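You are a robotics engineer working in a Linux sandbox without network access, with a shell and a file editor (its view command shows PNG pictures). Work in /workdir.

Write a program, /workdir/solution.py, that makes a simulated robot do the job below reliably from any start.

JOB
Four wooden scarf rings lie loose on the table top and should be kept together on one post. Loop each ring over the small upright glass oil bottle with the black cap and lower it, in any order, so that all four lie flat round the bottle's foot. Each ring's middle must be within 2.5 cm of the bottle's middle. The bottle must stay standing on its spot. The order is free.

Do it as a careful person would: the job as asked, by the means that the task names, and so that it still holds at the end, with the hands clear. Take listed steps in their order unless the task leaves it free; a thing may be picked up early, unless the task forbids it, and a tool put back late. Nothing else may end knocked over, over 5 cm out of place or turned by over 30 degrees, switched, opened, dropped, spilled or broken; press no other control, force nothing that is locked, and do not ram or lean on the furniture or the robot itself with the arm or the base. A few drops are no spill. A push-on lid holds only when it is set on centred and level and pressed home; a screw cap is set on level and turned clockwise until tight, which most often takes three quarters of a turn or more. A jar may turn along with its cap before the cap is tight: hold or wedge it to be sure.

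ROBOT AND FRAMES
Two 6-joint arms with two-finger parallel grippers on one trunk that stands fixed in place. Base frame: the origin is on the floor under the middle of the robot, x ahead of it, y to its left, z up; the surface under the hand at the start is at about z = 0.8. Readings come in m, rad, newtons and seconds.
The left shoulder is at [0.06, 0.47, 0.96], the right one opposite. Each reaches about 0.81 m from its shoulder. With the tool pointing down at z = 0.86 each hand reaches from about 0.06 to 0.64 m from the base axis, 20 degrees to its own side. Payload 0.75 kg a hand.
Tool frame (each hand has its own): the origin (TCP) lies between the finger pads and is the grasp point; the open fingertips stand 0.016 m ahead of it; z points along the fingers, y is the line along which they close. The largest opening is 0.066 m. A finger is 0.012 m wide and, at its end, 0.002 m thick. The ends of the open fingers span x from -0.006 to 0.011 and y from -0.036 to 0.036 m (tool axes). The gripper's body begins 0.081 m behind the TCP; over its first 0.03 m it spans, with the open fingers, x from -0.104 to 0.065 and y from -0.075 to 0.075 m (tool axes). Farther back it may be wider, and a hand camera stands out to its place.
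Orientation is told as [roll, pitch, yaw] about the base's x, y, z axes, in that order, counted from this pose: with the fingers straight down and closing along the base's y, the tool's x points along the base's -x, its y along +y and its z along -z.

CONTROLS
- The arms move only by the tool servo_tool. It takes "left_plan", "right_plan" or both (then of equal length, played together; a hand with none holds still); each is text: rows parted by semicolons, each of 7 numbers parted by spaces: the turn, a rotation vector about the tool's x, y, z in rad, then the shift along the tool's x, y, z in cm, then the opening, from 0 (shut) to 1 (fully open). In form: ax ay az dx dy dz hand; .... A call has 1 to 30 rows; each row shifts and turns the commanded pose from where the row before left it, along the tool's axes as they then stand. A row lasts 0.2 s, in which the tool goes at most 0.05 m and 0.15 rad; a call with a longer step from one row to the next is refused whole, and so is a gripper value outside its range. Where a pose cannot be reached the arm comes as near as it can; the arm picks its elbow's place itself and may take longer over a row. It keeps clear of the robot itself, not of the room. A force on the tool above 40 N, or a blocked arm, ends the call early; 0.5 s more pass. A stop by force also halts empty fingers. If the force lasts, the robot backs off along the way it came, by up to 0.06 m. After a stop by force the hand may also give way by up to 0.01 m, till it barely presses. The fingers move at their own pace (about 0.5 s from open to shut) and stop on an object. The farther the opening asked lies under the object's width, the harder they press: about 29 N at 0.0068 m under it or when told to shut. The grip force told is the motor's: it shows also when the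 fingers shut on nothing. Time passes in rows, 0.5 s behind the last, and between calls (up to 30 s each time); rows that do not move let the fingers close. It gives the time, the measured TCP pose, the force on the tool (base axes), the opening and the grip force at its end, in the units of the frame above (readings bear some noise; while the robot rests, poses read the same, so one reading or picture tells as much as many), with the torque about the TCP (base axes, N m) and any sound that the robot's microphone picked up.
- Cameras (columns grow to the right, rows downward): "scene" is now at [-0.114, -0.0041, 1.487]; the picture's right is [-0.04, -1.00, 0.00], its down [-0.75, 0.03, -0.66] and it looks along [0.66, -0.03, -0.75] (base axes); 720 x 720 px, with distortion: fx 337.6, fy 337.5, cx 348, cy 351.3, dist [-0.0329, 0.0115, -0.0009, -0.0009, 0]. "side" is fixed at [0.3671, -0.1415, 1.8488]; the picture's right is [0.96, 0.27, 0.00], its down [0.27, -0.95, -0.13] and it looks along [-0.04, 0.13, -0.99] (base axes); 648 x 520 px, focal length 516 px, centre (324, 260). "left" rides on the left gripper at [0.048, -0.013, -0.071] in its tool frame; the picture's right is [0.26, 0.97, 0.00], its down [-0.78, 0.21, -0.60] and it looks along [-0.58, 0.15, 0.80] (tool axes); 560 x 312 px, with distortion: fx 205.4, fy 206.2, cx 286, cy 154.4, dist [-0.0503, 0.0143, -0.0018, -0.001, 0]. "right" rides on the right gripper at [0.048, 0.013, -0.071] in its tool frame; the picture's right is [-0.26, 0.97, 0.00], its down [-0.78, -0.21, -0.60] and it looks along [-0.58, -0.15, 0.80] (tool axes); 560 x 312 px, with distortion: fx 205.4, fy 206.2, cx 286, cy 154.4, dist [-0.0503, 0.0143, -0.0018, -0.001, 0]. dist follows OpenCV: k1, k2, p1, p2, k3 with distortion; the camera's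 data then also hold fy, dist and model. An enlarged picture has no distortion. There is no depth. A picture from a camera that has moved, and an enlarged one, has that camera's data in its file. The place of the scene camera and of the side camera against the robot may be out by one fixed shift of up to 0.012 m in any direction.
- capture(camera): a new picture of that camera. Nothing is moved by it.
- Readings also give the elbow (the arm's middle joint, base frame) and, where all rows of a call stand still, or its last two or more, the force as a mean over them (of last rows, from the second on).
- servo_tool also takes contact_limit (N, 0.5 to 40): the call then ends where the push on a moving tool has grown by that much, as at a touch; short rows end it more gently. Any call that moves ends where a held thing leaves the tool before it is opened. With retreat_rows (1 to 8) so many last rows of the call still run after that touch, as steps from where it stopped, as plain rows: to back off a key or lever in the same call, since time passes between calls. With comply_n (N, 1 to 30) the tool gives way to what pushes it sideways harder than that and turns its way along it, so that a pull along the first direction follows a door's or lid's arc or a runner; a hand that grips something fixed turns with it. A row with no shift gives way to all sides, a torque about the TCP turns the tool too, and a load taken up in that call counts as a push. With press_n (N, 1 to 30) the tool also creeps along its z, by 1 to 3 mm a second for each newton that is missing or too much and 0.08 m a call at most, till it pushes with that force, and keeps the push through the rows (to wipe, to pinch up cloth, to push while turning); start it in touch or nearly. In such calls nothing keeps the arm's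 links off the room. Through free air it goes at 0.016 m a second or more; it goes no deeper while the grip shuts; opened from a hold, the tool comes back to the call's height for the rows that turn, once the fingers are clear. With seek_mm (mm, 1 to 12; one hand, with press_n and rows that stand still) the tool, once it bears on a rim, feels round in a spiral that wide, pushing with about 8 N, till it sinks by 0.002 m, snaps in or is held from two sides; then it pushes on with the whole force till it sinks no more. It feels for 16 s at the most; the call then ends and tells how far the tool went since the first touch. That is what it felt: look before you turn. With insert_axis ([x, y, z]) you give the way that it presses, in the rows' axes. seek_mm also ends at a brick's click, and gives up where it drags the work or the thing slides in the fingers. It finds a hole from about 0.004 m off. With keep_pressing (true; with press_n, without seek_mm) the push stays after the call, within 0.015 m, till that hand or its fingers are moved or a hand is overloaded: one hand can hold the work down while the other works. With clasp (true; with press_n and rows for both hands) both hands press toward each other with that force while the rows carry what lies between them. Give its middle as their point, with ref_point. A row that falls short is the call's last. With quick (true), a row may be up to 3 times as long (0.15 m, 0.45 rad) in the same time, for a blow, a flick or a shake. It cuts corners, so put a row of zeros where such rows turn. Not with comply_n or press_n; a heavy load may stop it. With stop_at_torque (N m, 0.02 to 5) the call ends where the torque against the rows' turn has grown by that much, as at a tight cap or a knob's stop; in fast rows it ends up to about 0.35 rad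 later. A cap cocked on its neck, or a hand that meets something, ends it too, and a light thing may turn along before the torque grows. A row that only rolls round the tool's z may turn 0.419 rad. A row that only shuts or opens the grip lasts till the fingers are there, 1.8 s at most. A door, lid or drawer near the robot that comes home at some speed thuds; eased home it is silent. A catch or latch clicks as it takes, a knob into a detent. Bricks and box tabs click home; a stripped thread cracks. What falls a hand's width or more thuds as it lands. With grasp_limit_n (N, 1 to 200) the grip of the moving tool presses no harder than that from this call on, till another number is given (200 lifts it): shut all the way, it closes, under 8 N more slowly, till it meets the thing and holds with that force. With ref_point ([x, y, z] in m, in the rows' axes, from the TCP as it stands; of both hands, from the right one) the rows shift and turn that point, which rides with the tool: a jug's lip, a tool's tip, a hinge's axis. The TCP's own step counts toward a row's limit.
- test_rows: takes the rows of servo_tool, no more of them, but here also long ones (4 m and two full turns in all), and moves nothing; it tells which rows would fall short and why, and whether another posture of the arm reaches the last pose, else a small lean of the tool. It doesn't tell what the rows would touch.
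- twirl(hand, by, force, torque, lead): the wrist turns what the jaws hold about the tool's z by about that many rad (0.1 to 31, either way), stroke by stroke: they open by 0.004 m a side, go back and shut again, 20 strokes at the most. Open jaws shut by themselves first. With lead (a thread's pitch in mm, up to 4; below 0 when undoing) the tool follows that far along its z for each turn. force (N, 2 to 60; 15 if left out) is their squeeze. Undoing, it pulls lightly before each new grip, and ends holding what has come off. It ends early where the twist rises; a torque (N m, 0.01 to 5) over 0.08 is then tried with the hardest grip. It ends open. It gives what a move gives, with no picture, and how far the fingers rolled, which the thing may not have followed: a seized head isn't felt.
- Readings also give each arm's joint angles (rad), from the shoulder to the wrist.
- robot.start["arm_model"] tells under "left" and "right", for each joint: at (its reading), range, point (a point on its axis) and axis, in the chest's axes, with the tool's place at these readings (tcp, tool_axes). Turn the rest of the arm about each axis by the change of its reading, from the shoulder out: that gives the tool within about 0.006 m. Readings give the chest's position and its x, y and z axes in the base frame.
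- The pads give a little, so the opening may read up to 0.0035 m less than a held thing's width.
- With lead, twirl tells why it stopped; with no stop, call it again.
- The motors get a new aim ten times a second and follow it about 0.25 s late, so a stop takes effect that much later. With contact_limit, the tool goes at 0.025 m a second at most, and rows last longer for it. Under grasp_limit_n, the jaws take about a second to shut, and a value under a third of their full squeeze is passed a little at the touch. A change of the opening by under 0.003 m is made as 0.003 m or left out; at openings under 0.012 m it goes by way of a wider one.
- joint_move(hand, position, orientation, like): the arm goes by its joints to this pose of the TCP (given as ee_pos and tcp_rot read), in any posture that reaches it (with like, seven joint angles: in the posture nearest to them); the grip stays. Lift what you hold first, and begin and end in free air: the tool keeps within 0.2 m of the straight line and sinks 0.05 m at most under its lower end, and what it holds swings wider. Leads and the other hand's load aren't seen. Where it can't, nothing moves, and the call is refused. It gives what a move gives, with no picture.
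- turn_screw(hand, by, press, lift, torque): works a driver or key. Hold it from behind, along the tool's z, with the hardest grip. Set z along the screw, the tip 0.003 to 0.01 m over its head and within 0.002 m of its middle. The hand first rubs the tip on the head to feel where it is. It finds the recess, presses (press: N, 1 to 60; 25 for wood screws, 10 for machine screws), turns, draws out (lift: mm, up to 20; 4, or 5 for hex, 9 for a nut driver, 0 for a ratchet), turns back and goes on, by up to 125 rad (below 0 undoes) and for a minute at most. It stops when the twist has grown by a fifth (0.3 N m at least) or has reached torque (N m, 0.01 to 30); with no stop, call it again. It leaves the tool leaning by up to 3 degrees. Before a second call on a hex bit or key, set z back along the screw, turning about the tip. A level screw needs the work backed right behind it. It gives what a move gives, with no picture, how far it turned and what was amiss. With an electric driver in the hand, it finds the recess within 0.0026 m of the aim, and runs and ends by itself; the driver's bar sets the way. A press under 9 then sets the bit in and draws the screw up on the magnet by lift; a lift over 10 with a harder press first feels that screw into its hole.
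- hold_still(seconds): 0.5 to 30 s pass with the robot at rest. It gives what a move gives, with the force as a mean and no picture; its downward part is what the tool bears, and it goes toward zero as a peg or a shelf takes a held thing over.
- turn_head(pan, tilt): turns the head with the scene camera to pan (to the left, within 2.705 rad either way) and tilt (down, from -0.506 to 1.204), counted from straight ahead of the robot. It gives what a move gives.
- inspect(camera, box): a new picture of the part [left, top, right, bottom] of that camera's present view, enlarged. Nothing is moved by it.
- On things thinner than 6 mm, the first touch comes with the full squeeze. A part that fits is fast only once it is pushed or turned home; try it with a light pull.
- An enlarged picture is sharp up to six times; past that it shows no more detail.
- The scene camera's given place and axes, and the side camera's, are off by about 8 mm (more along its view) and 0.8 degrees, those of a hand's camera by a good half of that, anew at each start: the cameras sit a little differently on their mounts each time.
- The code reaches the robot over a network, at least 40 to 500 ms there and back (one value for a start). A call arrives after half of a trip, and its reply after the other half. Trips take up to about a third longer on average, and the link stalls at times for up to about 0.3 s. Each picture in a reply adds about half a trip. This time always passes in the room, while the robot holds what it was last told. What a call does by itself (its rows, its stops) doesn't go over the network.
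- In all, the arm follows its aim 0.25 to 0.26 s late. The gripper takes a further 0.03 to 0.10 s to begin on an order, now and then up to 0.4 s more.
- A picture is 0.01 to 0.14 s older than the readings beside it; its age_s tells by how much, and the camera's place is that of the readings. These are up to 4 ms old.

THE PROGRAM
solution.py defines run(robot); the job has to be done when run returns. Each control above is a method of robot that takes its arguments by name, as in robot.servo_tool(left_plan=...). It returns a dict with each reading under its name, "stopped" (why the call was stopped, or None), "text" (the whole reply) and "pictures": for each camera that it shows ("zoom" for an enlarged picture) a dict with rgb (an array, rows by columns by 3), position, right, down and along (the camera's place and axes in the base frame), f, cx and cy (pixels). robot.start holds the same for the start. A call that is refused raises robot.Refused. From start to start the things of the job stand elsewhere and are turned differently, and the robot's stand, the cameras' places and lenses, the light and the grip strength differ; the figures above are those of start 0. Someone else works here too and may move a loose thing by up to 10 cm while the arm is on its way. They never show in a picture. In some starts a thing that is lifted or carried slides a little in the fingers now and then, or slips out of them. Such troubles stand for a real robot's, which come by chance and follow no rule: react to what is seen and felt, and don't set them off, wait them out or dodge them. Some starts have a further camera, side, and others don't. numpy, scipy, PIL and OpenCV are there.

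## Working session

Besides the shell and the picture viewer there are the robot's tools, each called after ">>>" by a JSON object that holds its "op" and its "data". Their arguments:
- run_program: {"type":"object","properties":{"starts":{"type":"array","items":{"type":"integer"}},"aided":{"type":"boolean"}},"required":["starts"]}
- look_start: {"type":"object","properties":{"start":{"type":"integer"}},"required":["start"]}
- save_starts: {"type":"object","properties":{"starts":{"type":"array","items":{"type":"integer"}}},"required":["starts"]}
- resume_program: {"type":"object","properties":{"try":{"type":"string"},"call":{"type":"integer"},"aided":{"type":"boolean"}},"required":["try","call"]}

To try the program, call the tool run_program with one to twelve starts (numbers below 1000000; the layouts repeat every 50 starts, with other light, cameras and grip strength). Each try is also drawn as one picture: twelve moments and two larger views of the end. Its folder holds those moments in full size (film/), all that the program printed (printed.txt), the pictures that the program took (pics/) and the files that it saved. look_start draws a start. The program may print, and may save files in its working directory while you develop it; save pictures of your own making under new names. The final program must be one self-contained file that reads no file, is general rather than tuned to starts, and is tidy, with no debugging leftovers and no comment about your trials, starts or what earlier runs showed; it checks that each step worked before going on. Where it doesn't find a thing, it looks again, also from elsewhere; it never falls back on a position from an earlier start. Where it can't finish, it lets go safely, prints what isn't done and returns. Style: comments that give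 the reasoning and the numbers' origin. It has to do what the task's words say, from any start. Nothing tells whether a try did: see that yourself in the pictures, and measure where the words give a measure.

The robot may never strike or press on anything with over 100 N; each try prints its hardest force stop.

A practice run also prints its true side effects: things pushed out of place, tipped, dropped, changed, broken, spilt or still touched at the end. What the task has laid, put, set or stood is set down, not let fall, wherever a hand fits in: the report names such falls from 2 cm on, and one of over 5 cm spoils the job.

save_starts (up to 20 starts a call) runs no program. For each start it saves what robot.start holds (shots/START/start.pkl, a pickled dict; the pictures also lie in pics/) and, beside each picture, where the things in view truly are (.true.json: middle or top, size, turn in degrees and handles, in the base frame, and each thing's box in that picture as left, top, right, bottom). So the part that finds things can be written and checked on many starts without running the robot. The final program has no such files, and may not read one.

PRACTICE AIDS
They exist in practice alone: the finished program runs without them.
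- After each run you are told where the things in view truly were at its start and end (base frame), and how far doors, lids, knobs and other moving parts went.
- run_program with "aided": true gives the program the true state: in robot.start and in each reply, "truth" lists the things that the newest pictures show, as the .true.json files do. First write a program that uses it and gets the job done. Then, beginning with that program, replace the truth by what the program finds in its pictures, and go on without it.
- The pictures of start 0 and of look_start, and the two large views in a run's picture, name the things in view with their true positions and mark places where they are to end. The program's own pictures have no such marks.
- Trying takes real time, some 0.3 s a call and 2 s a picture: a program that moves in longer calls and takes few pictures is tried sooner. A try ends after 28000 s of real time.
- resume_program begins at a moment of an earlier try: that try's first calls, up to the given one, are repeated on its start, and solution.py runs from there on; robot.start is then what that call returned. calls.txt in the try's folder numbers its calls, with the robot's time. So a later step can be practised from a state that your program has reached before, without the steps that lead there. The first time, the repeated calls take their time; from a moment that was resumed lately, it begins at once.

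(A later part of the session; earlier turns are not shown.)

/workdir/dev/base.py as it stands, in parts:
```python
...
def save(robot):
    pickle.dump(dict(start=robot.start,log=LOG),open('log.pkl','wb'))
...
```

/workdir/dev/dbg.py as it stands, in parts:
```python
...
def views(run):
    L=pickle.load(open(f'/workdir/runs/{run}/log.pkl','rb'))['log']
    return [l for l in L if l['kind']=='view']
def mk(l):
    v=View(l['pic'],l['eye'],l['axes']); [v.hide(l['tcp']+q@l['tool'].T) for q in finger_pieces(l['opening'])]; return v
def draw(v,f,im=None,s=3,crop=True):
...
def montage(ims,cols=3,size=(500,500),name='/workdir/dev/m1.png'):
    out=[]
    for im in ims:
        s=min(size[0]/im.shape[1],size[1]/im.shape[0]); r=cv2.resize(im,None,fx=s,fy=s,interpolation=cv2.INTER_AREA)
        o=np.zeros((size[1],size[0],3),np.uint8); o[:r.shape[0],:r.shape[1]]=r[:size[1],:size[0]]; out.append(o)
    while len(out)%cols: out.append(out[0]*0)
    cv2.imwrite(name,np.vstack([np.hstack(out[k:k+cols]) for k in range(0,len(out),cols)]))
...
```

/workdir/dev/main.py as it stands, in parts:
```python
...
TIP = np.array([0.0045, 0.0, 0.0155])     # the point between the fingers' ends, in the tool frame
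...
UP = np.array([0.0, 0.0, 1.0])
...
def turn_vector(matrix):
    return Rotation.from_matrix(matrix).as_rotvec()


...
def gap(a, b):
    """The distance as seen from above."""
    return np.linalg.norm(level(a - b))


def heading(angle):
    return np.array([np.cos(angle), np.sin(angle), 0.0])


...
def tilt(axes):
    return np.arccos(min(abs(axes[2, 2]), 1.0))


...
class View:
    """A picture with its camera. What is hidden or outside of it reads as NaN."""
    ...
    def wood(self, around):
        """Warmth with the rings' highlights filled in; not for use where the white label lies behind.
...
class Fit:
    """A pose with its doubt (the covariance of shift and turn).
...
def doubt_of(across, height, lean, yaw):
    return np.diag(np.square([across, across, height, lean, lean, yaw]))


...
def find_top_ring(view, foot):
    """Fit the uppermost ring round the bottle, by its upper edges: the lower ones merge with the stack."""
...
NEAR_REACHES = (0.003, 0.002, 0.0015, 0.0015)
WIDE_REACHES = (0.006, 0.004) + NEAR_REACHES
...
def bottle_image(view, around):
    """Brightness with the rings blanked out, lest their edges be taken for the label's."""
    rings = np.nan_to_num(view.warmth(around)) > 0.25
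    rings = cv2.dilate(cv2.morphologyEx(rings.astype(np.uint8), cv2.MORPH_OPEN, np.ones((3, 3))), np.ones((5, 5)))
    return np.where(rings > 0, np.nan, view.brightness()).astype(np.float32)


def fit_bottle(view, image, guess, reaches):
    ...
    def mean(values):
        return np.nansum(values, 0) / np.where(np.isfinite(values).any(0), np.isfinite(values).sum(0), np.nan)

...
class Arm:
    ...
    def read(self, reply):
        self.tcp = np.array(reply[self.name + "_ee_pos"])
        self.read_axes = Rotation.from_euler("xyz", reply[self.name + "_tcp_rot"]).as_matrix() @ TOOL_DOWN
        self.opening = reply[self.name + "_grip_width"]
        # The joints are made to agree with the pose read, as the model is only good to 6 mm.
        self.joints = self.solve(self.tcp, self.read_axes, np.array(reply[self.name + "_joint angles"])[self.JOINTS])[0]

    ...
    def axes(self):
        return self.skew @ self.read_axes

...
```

>>> {"op": "run_program", "data": {"starts": [59,62,51,79,34,73]}}

```text
start 59: the program ran to its end; ended at 190 s after 160 calls; force stops 0; side effects: none; picture: runs/019_start59/film.png
truly, at the start (base frame, m): wooden scarf ring middle [0.511, 0.234, 0.803], turned -73.0 degrees; sorting table top [0.805, 0.425, 0.8], turned -90.0 degrees; wooden scarf ring middle [0.543, -0.138, 0.803], turned 88.0 degrees; wooden scarf ring middle [0.376, -0.112, 0.803], turned -48.0 degrees; wooden scarf ring middle [0.327, 0.107, 0.803], turned -138.0 degrees; lid middle [0.475, 0.02, 0.874], turned -90.0 degrees; oil dropper bottle middle [0.475, 0.02, 0.84], turned -90.0 degrees
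truly, at the end (base frame, m): wooden scarf ring middle [0.478, 0.02, 0.817], turned -96.0 degrees; sorting table top [0.805, 0.425, 0.8], turned -90.0 degrees; wooden scarf ring middle [0.477, 0.02, 0.81], turned -55.0 degrees; wooden scarf ring middle [0.475, 0.018, 0.824], turned 94.0 degrees; wooden scarf ring middle [0.477, 0.02, 0.803], turned -124.0 degrees; square scarf middle [0.718, 0.64, 0.814], its own corners [[0.471, 0.883, 0.814], [0.477, 0.402, 0.814], [0.963, 0.393, 0.815], [0.965, 0.888, 0.814]], 97% lying open
truly, parts that move: middle table drawer slides from 0 (shut) to 300 (open) mm: 0 at the start, 0 to 0 on the way, 0 at the end
Done: the four rings lie flat round the foot of the standing bottle.

start 62: the program ran to its end; ended at 282 s after 174 calls; force stops 0; side effects: none; picture: runs/019_start62/film.png
truly, at the start (base frame, m): wooden scarf ring middle [0.431, 0.185, 0.803], turned 36.0 degrees; sorting table top [0.855, 0.375, 0.8], turned -90.0 degrees; wooden scarf ring middle [0.566, -0.131, 0.803], turned 152.0 degrees; wooden scarf ring middle [0.43, -0.139, 0.803], turned 77.0 degrees; wooden scarf ring middle [0.402, 0.074, 0.803], turned 18.0 degrees; lid middle [0.525, -0.03, 0.874], turned -90.0 degrees; oil dropper bottle middle [0.525, -0.03, 0.84], turned -90.0 degrees; right table drawer middle [0.438, -0.162, 0.676], slid to 0.0 (shut 0.0, open 0.3)
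truly, at the end (base frame, m): wooden scarf ring middle [0.526, -0.032, 0.824], turned -5.0 degrees; sorting table top [0.855, 0.375, 0.8], turned -90.0 degrees; wooden scarf ring middle [0.527, -0.03, 0.817], turned 113.0 degrees; wooden scarf ring middle [0.525, -0.032, 0.803], turned 86.0 degrees; wooden scarf ring middle [0.528, -0.031, 0.81], turned -3.0 degrees; middle table drawer middle [0.439, 0.375, 0.676], slid to 0.0 (shut 0.0, open 0.3)
truly, parts that move: right table drawer slides from 0 (shut) to 300 (open) mm: 0 at the start, 0 to 0 on the way, 0 at the end; middle table drawer slides from 0 (shut) to 300 (open) mm: 0 at the start, 0 to 0 on the way, 0 at the end
Done: the four rings lie flat round the foot of the standing bottle.

start 51: the program ran to its end; ended at 246 s after 149 calls; force stops 0; side effects: none; picture: runs/019_start51/film.png
truly, at the start (base frame, m): wooden scarf ring middle [0.425, 0.079, 0.803], turned 135.0 degrees; sorting table top [0.805, 0.375, 0.8], turned -90.0 degrees; wooden scarf ring middle [0.473, -0.299, 0.803], turned 124.0 degrees; wooden scarf ring middle [0.265, -0.139, 0.803], turned -70.0 degrees; wooden scarf ring middle [0.259, 0.08, 0.803], turned -144.0 degrees; lid middle [0.475, -0.03, 0.874], turned -90.0 degrees; oil dropper bottle middle [0.475, -0.03, 0.84], turned -90.0 degrees
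truly, at the end (base frame, m): wooden scarf ring middle [0.479, -0.032, 0.824], turned 149.0 degrees; sorting table top [0.805, 0.375, 0.8], turned -90.0 degrees; wooden scarf ring middle [0.48, -0.033, 0.817], turned 146.0 degrees; wooden scarf ring middle [0.477, -0.032, 0.803], turned -97.0 degrees; wooden scarf ring middle [0.479, -0.031, 0.81], turned -125.0 degrees; square scarf middle [0.717, 0.59, 0.814], its own corners [[0.471, 0.833, 0.814], [0.477, 0.352, 0.814], [0.962, 0.344, 0.815], [0.965, 0.838, 0.814]], 97% lying open; pressing mat middle [0.717, 0.59, 0.806], turned -90.0 degrees
truly, parts that move: right table drawer slides from 0 (shut) to 300 (open) mm: 0 at the start, 0 to 0 on the way, 0 at the end; middle table drawer slides from 0 (shut) to 300 (open) mm: 0 at the start, 0 to 0 on the way, 0 at the end
Done: the four rings lie flat round the foot of the standing bottle.

start 79: the program ran to its end; ended at 260 s after 198 calls; force stops 0; side effects: none; picture: runs/019_start79/film.png
truly, at the start (base frame, m): wooden scarf ring middle [0.554, 0.311, 0.803], turned 135.0 degrees; sorting table top [0.855, 0.475, 0.8], turned -90.0 degrees; wooden scarf ring middle [0.533, -0.166, 0.803], turned 170.0 degrees; wooden scarf ring middle [0.32, -0.186, 0.803], turned -75.0 degrees; wooden scarf ring middle [0.287, 0.175, 0.803], turned -4.0 degrees; lid middle [0.525, 0.07, 0.874], turned -90.0 degrees; oil dropper bottle middle [0.525, 0.07, 0.84], turned -90.0 degrees; right table drawer middle [0.438, -0.062, 0.676], slid to 0.0 (shut 0.0, open 0.3)
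truly, at the end (base frame, m): wooden scarf ring middle [0.527, 0.071, 0.81], turned 122.0 degrees; sorting table top [0.855, 0.475, 0.8], turned -90.0 degrees; wooden scarf ring middle [0.525, 0.071, 0.824], turned -146.0 degrees; wooden scarf ring middle [0.526, 0.07, 0.817], turned -27.0 degrees; wooden scarf ring middle [0.526, 0.07, 0.803], turned 5.0 degrees; middle table drawer middle [0.438, 0.475, 0.676], slid to 0.0 (shut 0.0, open 0.3)
truly, parts that move: right table drawer slides from 0 (shut) to 300 (open) mm: 0 at the start, 0 to 0 on the way, 0 at the end; middle table drawer slides from 0 (shut) to 300 (open) mm: 0 at the start, 0 to 0 on the way, 0 at the end
Done: the four rings lie flat round the foot of the standing bottle.

start 34: the program ran to its end; ended at 283 s after 212 calls; force stops 0; side effects: none; picture: runs/019_start34/film.png
truly, at the start (base frame, m): wooden scarf ring middle [0.454, 0.235, 0.803], turned 113.0 degrees; sorting table top [0.855, 0.425, 0.8], turned -90.0 degrees; wooden scarf ring middle [0.335, -0.189, 0.803], turned 125.0 degrees; wooden scarf ring middle [0.411, -0.057, 0.803], turned 81.0 degrees; wooden scarf ring middle [0.459, 0.124, 0.803], turned 59.0 degrees; lid middle [0.525, 0.02, 0.874], turned -90.0 degrees; oil dropper bottle middle [0.525, 0.02, 0.84], turned -90.0 degrees; right table drawer middle [0.438, -0.112, 0.676], slid to 0.0 (shut 0.0, open 0.3)
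truly, at the end (base frame, m): wooden scarf ring middle [0.526, 0.019, 0.803], turned 87.0 degrees; sorting table top [0.855, 0.425, 0.8], turned -90.0 degrees; wooden scarf ring middle [0.524, 0.022, 0.817], turned 153.0 degrees; wooden scarf ring middle [0.522, 0.021, 0.824], turned 89.0 degrees; wooden scarf ring middle [0.52, 0.026, 0.81], turned 59.0 degrees; middle table drawer middle [0.438, 0.425, 0.676], slid to 0.0 (shut 0.0, open 0.3)
truly, parts that move: right table drawer slides from 0 (shut) to 300 (open) mm: 0 at the start, 0 to 0 on the way, 0 at the end; middle table drawer slides from 0 (shut) to 300 (open) mm: 0 at the start, 0 to 0 on the way, 0 at the end
Starting afresh: the bottle is not where it was seen
Not done: only 3 rings are seen round the bottle, and no other on the table.

start 73: the program ran to its end; ended at 223 s after 153 calls; force stops 0; side effects: none; picture: runs/019_start73/film.png
truly, at the start (base frame, m): wooden scarf ring middle [0.578, 0.213, 0.803], turned -179.0 degrees; sorting table top [0.805, 0.425, 0.8], turned -90.0 degrees; wooden scarf ring middle [0.317, -0.241, 0.803], turned 171.0 degrees; wooden scarf ring middle [0.441, -0.08, 0.803], turned 110.0 degrees; wooden scarf ring middle [0.251, 0.096, 0.803], turned 57.0 degrees; lid middle [0.475, 0.02, 0.874], turned -90.0 degrees; oil dropper bottle middle [0.475, 0.02, 0.84], turned -90.0 degrees; left table drawer middle [0.388, 0.962, 0.676], slid to 0.0 (shut 0.0, open 0.3); square scarf middle [0.717, 0.64, 0.814], its own corners [[0.471, 0.883, 0.814], [0.477, 0.402, 0.814], [0.962, 0.394, 0.815], [0.965, 0.888, 0.814]], 97% lying open
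truly, at the end (base frame, m): wooden scarf ring middle [0.476, 0.02, 0.824], turned 146.0 degrees; sorting table top [0.805, 0.425, 0.8], turned -90.0 degrees; wooden scarf ring middle [0.475, 0.02, 0.803], turned -179.0 degrees; wooden scarf ring middle [0.478, 0.02, 0.817], turned 121.0 degrees; wooden scarf ring middle [0.476, 0.021, 0.81], turned 86.0 degrees; square scarf middle [0.717, 0.64, 0.814], its own corners [[0.471, 0.883, 0.814], [0.477, 0.402, 0.814], [0.962, 0.394, 0.815], [0.965, 0.888, 0.814]], 97% lying open; pressing mat middle [0.717, 0.64, 0.806], turned -90.0 degrees
truly, parts that move: left table drawer slides from 0 (shut) to 300 (open) mm: 0 at the start, 0 to 0 on the way, 0 at the end; middle table drawer slides from 0 (shut) to 300 (open) mm: 0 at the start, 0 to 0 on the way, 0 at the end
Done: the four rings lie flat round the foot of the standing bottle.
```

```bash
cd /workdir; grep -n -E '== ring|bottle|top|found|Start|held|touch' runs/019_start34/full.txt | cut -c1-150; grep -h touch runs/019*/full.txt | awk '{print $0}' | sed 's/  */ /g' | cut -c1-90
```

```text
3:  found [0.5179 0.0326 0.7997] 0.7 1.0 [ 0.1 -0.1  0. ]
10:  found [0.5274 0.0266 0.7981] 0.92 0.96 [0.3 1.  0. ]
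13:  bottle [0.5254 0.0207 0.8002] 0.89 0.97 ring off 
14:  top [-0.2 -3.4 17.7] 0.3 0.21 0.6
18:  found [0.5254 0.0144 0.7953] 0.7 0.89 [ 2.4 -0.3  0. ]
21:  bottle [0.5229 0.0144 0.7947] 0.62 0.93 ring off 
22:  top [3.6 2.  5.1] 1.6 0.21 0.56
24: == ring [ 0.339 -0.189  0.803] right True 45
38:  touch [-0.2 -0.1  2.9] [1.0, 0.2, 6.5] [0.5, -2.5, 9.4] 42.0
42:  held 0.0059 [-0.8 25.6  5.5] [-2.9 -0.  -0.6] [ 0.5 -1.  -2.9] 0.88 0.44
45:  held 0.0059 [-0.9 25.3  7.3] [-0.1 -0.3  1.8] [-4.5  0.5 -0.4] 0.86 0.44
46:  bottle [0.5229 0.0144 0.7947] 0.47 0.68 ring off [  1.   -1.3 128.6]
47:Starting afresh: the bottle is not where it was seen
51:  touch [ 1.  -2.8 15.9] [3.0, 3.3, 6.6] [-3.9, -8.6, 6.5] 62.0
56:  found [0.5241 0.0176 0.7997] 0.7 1.0 [ 0.  -0.1  0. ]
61:  found [0.5266 0.0205 0.7998] 0.92 0.95 [0.  0.2 0. ]
64:  bottle [0.5252 0.0204 0.8002] 0.93 0.96 ring off 
65:  top [ 1.6 -4.7 11.6] 0.7 0.19 0.67
69:  found [0.5213 0.0133 0.7944] 0.69 0.93 [ 0.5 -0.8  0. ]
72:  bottle [0.5247 0.0137 0.7952] 0.65 0.91 ring off 
73:  top [ 1.7  0.7 11.2] 0.7 0.2 0.58
75: == ring [0.453 0.227 0.803] left True -45
89:  touch [ 0.6 -0.9  1.4] [-8.6, 7.5, 4.2] [-10.6, 8.5, 7.5] 103.7
93:  held 0.0059 [  0.3 -25.6   5.9] [ 1.3 -3.   0.4] [ 0.7 -1.3 -1.4] 0.85 0.44
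96:  held 0.0059 [  0.3 -25.    7.7] [0.  0.6 1.7] [ 3.6  4.6 -1.6] 0.99 0.46
97:  bottle [0.526  0.0206 0.7984] 0.63 0.66 ring off [ -0.9   1.7 128.2]
100:  held 0.0059 [  0.3 -25.    7.6] [-0.   0.  -0.1] [0.1 0.1 0. ] 0.99 0.46
101:  bottle [0.5259 0.021  0.799 ] 0.75 0.57 ring off [-0.5 -1.3 96.6]
104:  held 0.0059 [  0.2 -25.1   7.4] [-0.2 -0.1 -0.2] [ 1.1 -0.6  0.1] 0.99 0.46
105:  bottle [0.5264 0.0211 0.7993] 0.78 0.3 ring off [-0.7  1.1 66.3]
108:  held 0.0059 [  0.1 -24.9   7. ] [-0.   0.2 -0.4] [-0.1 -0.4  0.3] 1.0 0.46
109:  bottle [0.5264 0.0211 0.7993] 0.54 0.15 ring off [-1.9  0.8 39.8]
112:  held 0.0059 [  0.4 -25.    6.7] [ 0.2 -0.  -0.4] [0.2 0.6 0.2] 0.89 0.46
113:  bottle [0.5253 0.0212 0.8009] 0.79 0.41 ring off [-1.2  0.7 11.7]
120:  bottle [0.5249 0.0209 0.8004] 0.97 0.96 ring off 
121:  top [-1.2  0.2  3. ] 1.6 0.97 0.67
123:  found [0.5248 0.0171 0.7998] 0.65 0.92 [0. 0. 0.]
127: == ring [0.459 0.119 0.803] left True -45
141:  touch [-0.  -1.   0.1] [-10.3, 9.9, 3.8] [-10.2, 8.6, 8.5] 142.2
145:  held 0.0063 [  0.6 -25.5   5.3] [ 0.6 -1.  -0. ] [ 0.4  0.8 -1.4] 1.0 0.44
148:  held 0.0063 [  0.6 -25.6   5.2] [ 0.  -0.1 -0.1] [ 1.2 -0.2 -0.8] 0.98 0.44
149:  bottle [0.5256 0.0208 0.8001] 0.73 0.69 ring off [  1.    0.7 123.7]
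152:  held 0.0063 [  0.7 -25.5   4.9] [ 0.1  0.1 -0.3] [-0.3  0.1  0.3] 1.0 0.44
153:  bottle [0.5257 0.0211 0.8001] 0.88 0.54 ring off [-2.   1.  99.3]
156:  held 0.0063 [  0.6 -25.6   4.8] [-0.2 -0.1 -0.1] [ 0.9 -0.5  0.3] 0.99 0.44
157:  bottle [0.5256 0.0214 0.8001] 0.85 0.3 ring off [-0.8  2.6 67. ]
160:  held 0.0063 [  0.5 -25.5   4.6] [-0.1  0.1 -0.2] [-0.  -0.6  0.7] 0.92 0.44
161:  bottle [0.5257 0.0215 0.8001] 0.99 0.15 ring off [-1.  -0.  42.2]
164:  held 0.0063 [  0.7 -26.    5. ] [ 0.1 -0.5  0.4] [1.7 0.2 1. ] 0.76 0.44
165:  bottle [0.5256 0.0213 0.8002] 0.99 0.12 ring off [-0.1 -1.1 25.4]
172:  bottle [0.5257 0.0209 0.8005] 0.89 0.99 ring off 
173:  top [-4.5  3.8 12.8] 2.9 0.84 0.77
175:  found [0.5248 0.0172 0.7998] 0.7 0.92 [0.1 0.1 0. ]
178: == ring [0.312 0.006 0.803] left True -75
192:  touch [-0.1 -0.9  0.8] [-5.4, 11.7, 3.9] [-8.1, 16.5, 9.0] 181.5
196:  held 0.0063 [ -0.6 -25.3   4.9] [-2.3 -1.2  0.9] [2.7 0.8 1.8] 0.91 0.42
199:  held 0.0063 [ -0.6 -24.9   6.3] [0.  0.4 1.4] [ 4.   0.3 -0.2] 0.99 0.44
200:  bottle [0.5262 0.0214 0.8   ] 0.81 0.59 ring off [ -0.1  -3.9 121.7]
203:  held 0.0063 [ -0.6 -25.    6.5] [-0.  -0.1  0.1] [ 0.3 -0.4  0.4] 0.94 0.44
204:  bottle [0.5262 0.0214 0.8   ] 0.89 0.55 ring off [ 0.3  1.6 96.1]
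207:  held 0.0063 [ -0.8 -25.    6.3] [-0.1 -0.  -0.2] [ 0.4 -1.1  0.4] 0.89 0.44
208:  bottle [0.526  0.0215 0.8001] 0.86 0.28 ring off [-0.9  0.4 66.8]
211:  held 0.0063 [ -0.7 -25.    6. ] [ 0.   0.  -0.3] [0.  0.1 0.9] 0.96 0.42
212:  bottle [0.526  0.0215 0.8001] 0.9 0.15 ring off [-2.   2.6 38.9]
215:  held 0.0063 [ -0.4 -25.3   5.9] [ 0.3 -0.3 -0.1] [ 1.5  0.1 -0.5] 0.71 0.44
216:  bottle [0.5259 0.0216 0.8   ] 0.91 0.15 ring off [-0.6  0.6 28.6]
223:  bottle [0.526  0.0213 0.8006] 0.9 1.0 ring off 
224:  top [-2.6  3.3 19.6] 1.4 0.8 0.77
226:  found [0.5257 0.0177 0.7996] 0.76 0.84 [ 0.  -0.3  0. ]
230: == ring [ 0.413 -0.059  0.803] right True 45
244:  touch [0. 0. 0.] [2.6, 1.2, 8.1] [0.4, 0.0, 7.8] 220.8
248:  held 0.0066 [-1.2 25.6  7.2] [-0.2 -2.1 -0.1] [-1.7 -0.5 -0.9] 0.92 0.44
251:  held 0.0063 [-1.1 25.6  6.8] [ 0.1  0.  -0.4] [-0.2  0.8 -0.8] 0.81 0.44
252:  bottle [0.5249 0.0127 0.799 ] 0.67 0.62 ring off [ -2.3   0.8 126.3]
255:  held 0.0063 [-0.9 25.5  6.6] [ 0.1 -0.1 -0.2] [0.3 0.7 0.2] 0.84 0.44
256:  bottle [0.5255 0.0141 0.7998] 0.67 0.53 ring off [-2.1 -2.8 98.4]
259:  held 0.0063 [-1.  25.4  6.5] [-0.1 -0.1 -0. ] [-1.   0.7 -0.2] 0.7 0.44
260:  bottle [0.5265 0.0149 0.8005] 0.7 0.3 ring off [-0.9 -1.7 67.7]
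263:  held 0.0063 [-1.1 25.2  6.1] [-0.1 -0.1 -0.5] [-0.1 -0.  -0.8] 0.75 0.44
264:  bottle [0.5266 0.0147 0.8007] 0.93 0.23 ring off [-0.9 -2.4 48.3]
267:  held 0.0063 [-1.1 25.2  6.1] [-0.   0.5  0. ] [-1.4  1.1 -0.4] 0.57 0.44
268:  bottle [0.5268 0.0147 0.8008] 0.93 0.19 ring off [-1.1 -1.5 37.3]
275:  bottle [0.5258 0.0143 0.8004] 0.77 0.95 ring off 
276:  top [-1.5  0.3 19.1] 4.5 0.72 0.58
278:  found [0.5256 0.0176 0.7995] 0.81 0.86 [ 0.1 -0.3 -0. ]
293:  found [0.5276 0.0214 0.8009] 0.92 0.93 [ 0.1 -0.1  0. ]
296:  bottle [0.5247 0.0213 0.8004] 0.88 0.97 ring off 
297:  top [-3.8  1.4 24. ] 2.2 0.72 0.69
301:  found [0.5245 0.0134 0.8   ] 0.85 0.93 [-0.6  0.4 -0. ]
304:  bottle [0.5259 0.0155 0.802 ] 0.78 1.0 ring off 
305:  top [-1.3  0.6 19.2] 4.0 0.72 0.58
307:Not done: only 3 rings are seen round the bottle, and no other on the table.
 touch [-0.2 -0.1 2.9] [1.0, 0.2, 6.5] [0.5, -2.5, 9.4] 42.0
 touch [ 1. -2.8 15.9] [3.0, 3.3, 6.6] [-3.9, -8.6, 6.5] 62.0
 touch [ 0.6 -0.9 1.4] [-8.6, 7.5, 4.2] [-10.6, 8.5, 7.5] 103.7
 touch [-0. -1. 0.1] [-10.3, 9.9, 3.8] [-10.2, 8.6, 8.5] 142.2
 touch [-0.1 -0.9 0.8] [-5.4, 11.7, 3.9] [-8.1, 16.5, 9.0] 181.5
 touch [0. 0. 0.] [2.6, 1.2, 8.1] [0.4, 0.0, 7.8] 220.8
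 touch [ 0.2 -0.7 0.8] [1.2, 1.7, 5.7] [-1.5, -1.9, 8.8] 50.7
 touch [-0.1 -0.5 0.5] [-6.6, 8.2, 4.1] [-7.2, 11.0, 9.3] 103.4
 touch [-0. 1. 1.8] [-7.6, -4.8, 4.5] [-11.4, -6.4, 5.7] 157.0
 touch [-0.2 -0.8 2.4] [-10.0, 10.9, 2.3] [-12.3, 12.7, 5.5] 210.4
 touch [-0.4 -0.7 2.8] [-6.2, 8.0, 3.9] [-7.1, 10.7, 7.0] 44.2
 touch [-0.3 1. 1.4] [-10.1, -8.8, 4.7] [-8.1, -8.6, 6.7] 85.3
 touch [ 0.3 -0.9 0.1] [-11.6, 7.6, 3.5] [-15.5, 7.8, 9.0] 123.5
 touch [-0.5 0.8 2.2] [-11.0, -6.2, 2.8] [-10.6, -6.0, 6.0] 164.0
 touch [0.2 1.6 2.6] [-10.1, -7.5, 3.9] [-11.1, -9.0, 6.8] 40.9
 touch [-0.4 1.8 1.5] [-14.8, -21.8, 0.6] [-12.8, -18.6, 6.4] 95.3
 touch [-0.3 0.4 0.1] [-22.7, -11.6, 4.2] [-22.6, -14.7, 7.8] 147.8
 touch [0. 0. 0.1] [1.1, 0.3, 7.8] [1.1, 1.6, 8.3] 197.8
 touch [-0.7 2.4 15.6] [0.3, -3.3, 6.6] [-5.9, 10.9, 6.7] 217.5
 touch [-0. 1. 0.3] [-7.6, -12.4, 4.1] [-8.6, -16.1, 8.5] 247.6
 touch [-0.1 -0. 0.2] [0.7, 2.3, 7.3] [1.0, 2.9, 10.2] 46.6
 touch [-0.1 -0.9 1.9] [-4.4, 10.8, 4.5] [-4.8, 10.6, 8.2] 97.1
 touch [0.1 1. 2.4] [-10.2, -11.0, 3.3] [-6.5, -6.1, 6.8] 145.7
 touch [-0.3 -0.7 0.2] [-11.1, 5.8, 4.9] [-16.0, 7.4, 8.9] 191.4
 touch [-0.1 -0.8 0.5] [-5.2, 9.1, 5.0] [-6.7, 10.9, 12.5] 32.0
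 touch [ 0.2 -0.1 1.4] [3.8, 0.7, 5.5] [-0.3, 0.7, 7.6] 72.8
 touch [0.6 1. 1.1] [-6.6, -9.3, 4.5] [-6.9, -8.6, 11.0] 113.3
 touch [-0.5 -2.1 14.6] [2.4, 3.3, 6.1] [-3.9, -9.2, 8.6] 130.1
 touch [ 0. -0.2 0.8] [-6.3, 13.0, 3.3] [-8.1, 16.8, 8.6] 153.9
 touch [ 0. -0.7 2.8] [-10.5, -6.8, 2.2] [-13.9, -8.6, 7.2] 193.9
 touch [-0.2 -1.8 13.2] [-1.5, -0.4, 5.0] [-6.5, -10.4, 8.7] 209.4
 touch [ 0. -0.2 0.4] [-7.0, 13.8, 2.2] [-7.0, 14.3, 9.4] 233.3
```

```bash
cd /workdir; sed -n '158,174p' runs/019_start34/full.txt | cut -c1-190; sed -n '16,22p;43,47p' runs/019_start34/full.txt | cut -c1-150; python3 - <<'E'
exec(open('/workdir/dev/dbg.py').read())
V=views('019_start34'); ims=[]
for i,foot in ((2,[0.5254,0.0144,0.7953]),(3,[0.5229,0.0144,0.7947]),(9,[0.5229,0.0144,0.7947])):
  for dz in (0,0.005):
    v=mk(V[i]); c=np.array(foot)+dz*UP; im=bottle_image(v,c)
    f=fit_bottle(v,im,Fit(c,np.eye(3),doubt_of(.004,.002,.02,.02)),WIDE_REACHES)
    print(i,f.origin.round(4),round(f.match,2),f.seen,np.degrees(turn_vector(f.axes)).round(1))
    ims+= [draw(v,f,s=3)]
montage(ims[::2]+ims[1::2],3,(600,450))
E
```

```text
    153.2 left to [0.5068 0.0406 0.8361] err [ 0.2 -1.2  0. ] [-0.1 -0.1 -0. ] q [0.76 0.77 1.14 0.   0.83 1.6 ] F [5.6, -5.4, 4.6] w 0.0063 
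    view 33
  held 0.0063 [  0.5 -25.5   4.6] [-0.1  0.1 -0.2] [-0.  -0.6  0.7] 0.92 0.44
  bottle [0.5257 0.0215 0.8001] 0.99 0.15 ring off [-1.  -0.  42.2]
    154.7 left to [0.5069 0.0405 0.8173] err [ 0.6 -1.9  2.3] [-0.2 -0.1 -0. ] q [0.76 0.8  1.15 0.   0.79 1.6 ] F [3.1, -2.2, 4.3] w 0.0063 
    view 34
  held 0.0063 [  0.7 -26.    5. ] [ 0.1 -0.5  0.4] [1.7 0.2 1. ] 0.76 0.44
  bottle [0.5256 0.0213 0.8002] 0.99 0.12 ring off [-0.1 -1.1 25.4]
    156.4 left to [0.5065 0.0408 0.8081] err [-1.1  1.3  0. ] [ 0.2 -0.1 -0.1] q [ 0.76  0.81  1.17 -0.    0.76  1.6 ] F [3.8, -2.8, 6.1] w 0.0063 
  grip 0.012 0.0122 [ 0.  -0.1  0.1] [4.4, -4.1, 1.1]
    160.0 left to [0.4967 0.0504 0.8354] err [0.4 0.3 0.8] [-0.1 -0.   0.1] q [ 0.76  0.72  1.24 -0.    0.78  1.6 ] F [14.1, -14.6, -5.9] w 0.0122 
    162.0 left to [0.4971 0.0507 0.918 ] err [ 1.7  0.1 -1.1] [-0.1  0.1  0.1] q [0.75 0.64 1.11 0.   0.99 1.6 ] F [-0.8, -0.2, -8.0] w 0.0122 
    163.6 left to [0.4775 0.0821 0.925 ] err [-2.9  0.9 -2.4] [-0.1  0.2  0.1] q [0.74 0.49 1.35 0.01 0.91 1.58] F [16.4, -16.6, 0.9] w 0.0122 
    view 35
  bottle [0.5257 0.0209 0.8005] 0.89 0.99 ring off 
  top [-4.5  3.8 12.8] 2.9 0.84 0.77
    167.0 left to [0.3801 0.47   1.0301] err [2.5 2.  0.7] [-0.8 -0.  -0.2] q [-0.03 -0.29  1.94  0.01  1.25  1.58] F [2.9, -0.9, -8.9] w 0.0182 
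     23.4 right to [ 0.4362 -0.0697  0.98  ] err [ 1.3 -0.3 -8.7] [-1.2  0.   0.1] q [ 0.81  0.39  1.33 -0.    1.01  1.54] F [-14.7, -15.4, -4.7] w 0.
    view 2
  found [0.5254 0.0144 0.7953] 0.7 0.89 [ 2.4 -0.3  0. ]
     24.9 right to [ 0.4801 -0.057   0.925 ] err [-0.8 -1.4  1.8] [ 0.   0.4 -0.1] q [0.75 0.53 1.27 0.08 0.9  1.46] F [-15.5, -12.9, -1.4] w 0.0182 
    view 3
  bottle [0.5229 0.0144 0.7947] 0.62 0.93 ring off 
  top [3.6 2.  5.1] 1.6 0.21 0.56
     49.1 right to [ 0.5051 -0.004   0.9208] err [ 0.5 -1.5 -1. ] [-0.4 -0.1 -0.3] q [0.8  0.79 0.83 0.01 1.1  1.61] F [-21.4, -23.1, -6.0] w 0.0059 
    view 9
  held 0.0059 [-0.9 25.3  7.3] [-0.1 -0.3  1.8] [-4.5  0.5 -0.4] 0.86 0.44
  bottle [0.5229 0.0144 0.7947] 0.47 0.68 ring off [  1.   -1.3 128.6]
Starting afresh: the bottle is not where it was seen
2 [0.5254 0.0137 0.7952] 0.65 0.9054054054054054 [ 1.7 -0.1 -0. ]
2 [0.524 0.013 0.798] 0.64 0.9054054054054054 [ 1.9 -0.4 -0. ]
3 [0.526  0.0108 0.7947] 0.66 0.9324324324324325 [0.5 0.3 0. ]
3 [0.525  0.0103 0.7974] 0.64 0.9324324324324325 [0.6 0.2 0. ]
9 [0.5241 0.0124 0.7962] 0.52 0.7027027027027027 [-0.1  1.3 -0. ]
9 [0.5235 0.0121 0.7995] 0.52 0.7027027027027027 [-0.4  0.5  0. ]
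```

View /workdir/dev/m1.png

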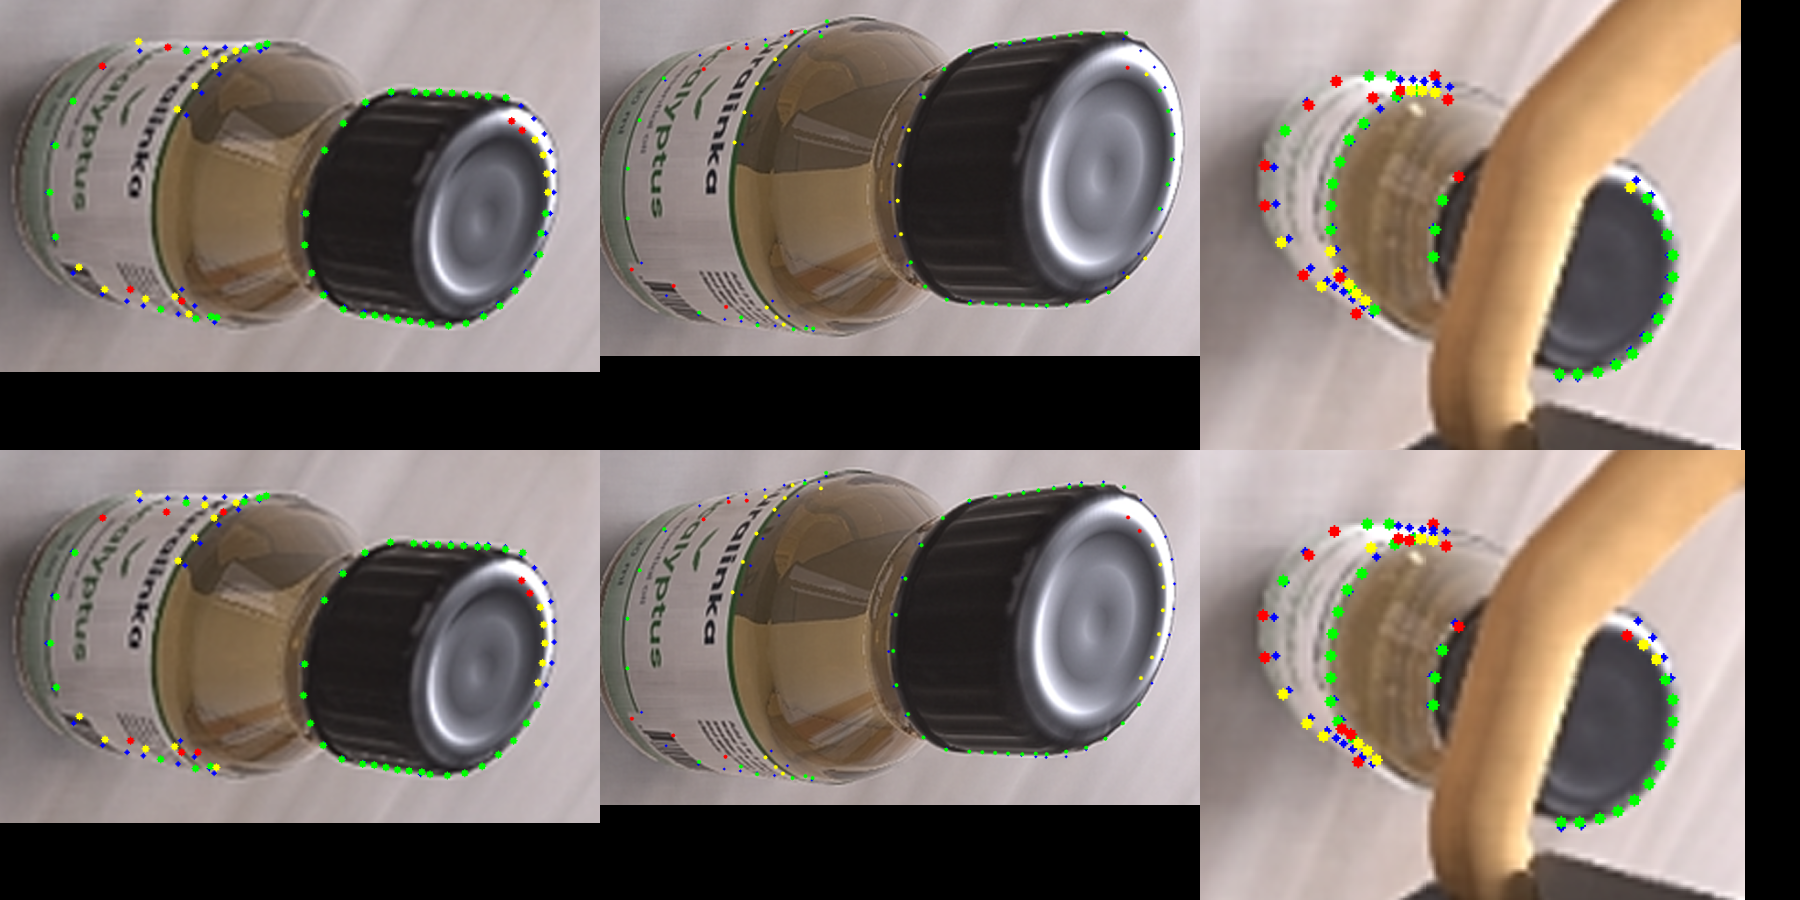

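```bash
cd /workdir; cat > dev/g6.py <<'E'
exec(open('/workdir/dev/dbg.py').read())
import glob,os,re
from multiprocessing import Pool
def one(run):
    V=views(run); out=[]; i=None; rng=np.random.default_rng(1)
    for l in open(f'/workdir/runs/{run}/full.txt'):
        if l.startswith('    view'): i=int(l.split()[1])
        if l.startswith('  bottle'):
            n=[float(x) for x in re.findall(r'-?\d+\.\d*',l)]
            foot=np.array(n[:3]); held=len(n)>5; c=V[i]
            v=View(c['pic'],c['eye'],c['axes']); v.hidden=c['hidden'].copy()
            h=(c['tcp']+c['tool']@TIP)[2]-foot[2]
            for d in (0,0.008,0.008,0.015,0.015,0.03,0.06):
                p=foot+d*heading(rng.uniform(0,7)); im=bottle_image(v,p); g=Fit(p,np.eye(3),doubt_of(.0025,.0025,.012,.012))
                f=fit_bottle(v,im,g,NEAR_REACHES)
                if f.match<0.7: f=max(f,fit_bottle(v,im,g,WIDE_REACHES),key=Fit.merit)
                z=min(h,0.08); err=gap(f.origin+z*f.axes[:,2],foot)
                P,N,O,W,IV=f.debug; on=(W>0.3)*np.exp(-(O/0.0008)**2); core=np.arange(len(on))<18+12+10+14
                out.append((d,held,h,err,f.match,f.seen,on[core].sum()/max(IV[core].sum(),1),IV[core].mean()))
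    return out
runs=[os.path.basename(d) for d in sorted(glob.glob('/workdir/runs/01[6-9]*')+glob.glob('/workdir/runs/02*'))]
A=np.array(sum(Pool(2).map(one,runs),[])); np.save('/workdir/dev/g6.npy',A)
for name,sel in (('examine',A[:,1]==0),('carry',(A[:,1]==1)&(A[:,2]>0.105)),('cap',(A[:,1]==1)&(A[:,2]<0.105)&(A[:,2]>0.08)),('low',(A[:,1]==1)&(A[:,2]<0.08))):
    t=A[sel&(A[:,0]==0)]; w=A[sel&(A[:,3]>0.005)&(A[:,5]>0.25)]
    print(name,len(t),len(w),'all: true',np.percentile(t[:,4],[0,5,25]).round(2),'wrong',np.percentile(w[:,4],[75,95,99,100]).round(2),'| core: true',np.percentile(t[:,6],[0,5,25]).round(2),'wrong',np.percentile(w[:,6],[75,95,99,100]).round(2),'seen',np.percentile(t[:,7],[0,25,50]).round(2))
E
time python3 dev/g6.py
```

```text
examine 56 219 all: true [0.46 0.63 0.76] wrong [0.15 0.31 0.45 0.87] | core: true [0.47 0.72 0.84] wrong [0.09 0.29 0.67 0.85] seen [0.06 0.22 0.22]
carry 37 126 all: true [0.44 0.62 0.73] wrong [0.18 0.32 0.45 0.54] | core: true [0.59 0.68 0.79] wrong [0.17 0.38 0.47 0.6 ] seen [0.48 0.52 0.56]
cap 36 121 all: true [0.71 0.73 0.8 ] wrong [0.17 0.3  0.44 0.45] | core: true [0.75 0.78 0.84] wrong [0.14 0.33 0.44 0.45] seen [0.26 0.46 0.52]
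low 108 250 all: true [0.46 0.64 0.8 ] wrong [0.19 0.54 0.75 0.79] | core: true [0.   0.73 0.85] wrong [0.18 0.68 0.77 0.88] seen [0.   0.18 0.31]
real	0m16.096s
user	0m24.779s
sys	0m0.711s
```

```bash
cd /workdir; cat > dev/g7.py <<'E'
exec(open('/workdir/dev/dbg.py').read())
import glob,os,re
cases=[]
for c in pickle.load(open('/workdir/dev/topcases.pkl','rb')):
    v=View(c['pic'],c['eye'],c['axes']); v.hidden=c['hidden'].copy(); cases.append((c['name'],v,c['foot'],c['n']))
for d in sorted(glob.glob('/workdir/runs/01[6-9]*')+glob.glob('/workdir/runs/02*')):
    if not os.path.exists(d+'/log.pkl'): continue
    V=views(os.path.basename(d)); n=0
    for l in open(d+'/full.txt'):
        if l.startswith('    view'): i=int(l.split()[1])
        if l.startswith('  grip 0.012'): n+=1
        if l.startswith('  bottle'): foot=np.array([float(x) for x in re.findall(r'-?\d+\.\d*',l)][:3])
        if l.startswith('  top'): cases.append((os.path.basename(d)+f' {i}',mk(V[i]),foot,n))
w0=View.warmth; wood=View.wood
def ev(name):
    out=[]
    for nm,v,foot,n in cases:
        h=v.hidden.copy(); f=find_top_ring(v,foot); v.hidden=h
        out.append((n,(f.origin-foot)[2]*1000-(7*n-3.5),np.degrees(tilt(f.axes)),f.match,f.seen))
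    out=np.array(out); print(name,'empty max',out[out[:,0]==0,3].max().round(2))
    for n in range(1,5):
        m=out[out[:,0]==n]; print('  ',n,len(m),'dz',np.percentile(m[:,1],[0,5,50,95,100]).round(1),'bad',(abs(m[:,1])>3.5).sum(),'tilt',np.percentile(m[:,2],[50,90,100]).round(1),'match',np.percentile(m[:,3],[0,50]).round(2))
    return out
ev('warmth')
class V2(View):
    def warmth(self,a):
        View.warmth=w0; self.__class__=View; r=wood(self,a); self.__class__=V2; return r
for c in cases: c[1].__class__=V2
ev('wood')
E
python3 dev/g7.py
```

```text
warmth empty max 0.29
   1 39 dz [-1.5 -1.  -0.3  0.9  1.2] bad 0 tilt [0.7 1.9 2. ] match [0.9  0.97]
   2 39 dz [-6.2 -1.1  0.5  2.3  3.6] bad 2 tilt [1.  2.5 3.6] match [0.72 0.94]
   3 39 dz [-5.7 -1.6  0.1  2.5  3.4] bad 1 tilt [1.2 2.2 2.9] match [0.78 0.91]
   4 40 dz [-6.2 -2.3 -0.2  1.   1.3] bad 1 tilt [1.  2.2 4.4] match [0.72 0.9 ]
wood empty max 0.29
   1 39 dz [-1.5 -1.1 -0.3  0.9  1.2] bad 0 tilt [0.7 1.4 2. ] match [0.88 0.97]
   2 39 dz [-6.2 -1.1  0.4  2.6  3.6] bad 2 tilt [0.9 2.1 3.6] match [0.72 0.94]
   3 39 dz [-2.9 -1.6  0.   2.5  3.4] bad 0 tilt [1.  2.1 2.9] match [0.79 0.91]
   4 40 dz [-4.2 -2.3 -0.2  1.   1.3] bad 1 tilt [1.  2.2 3.2] match [0.73 0.9 ]
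```

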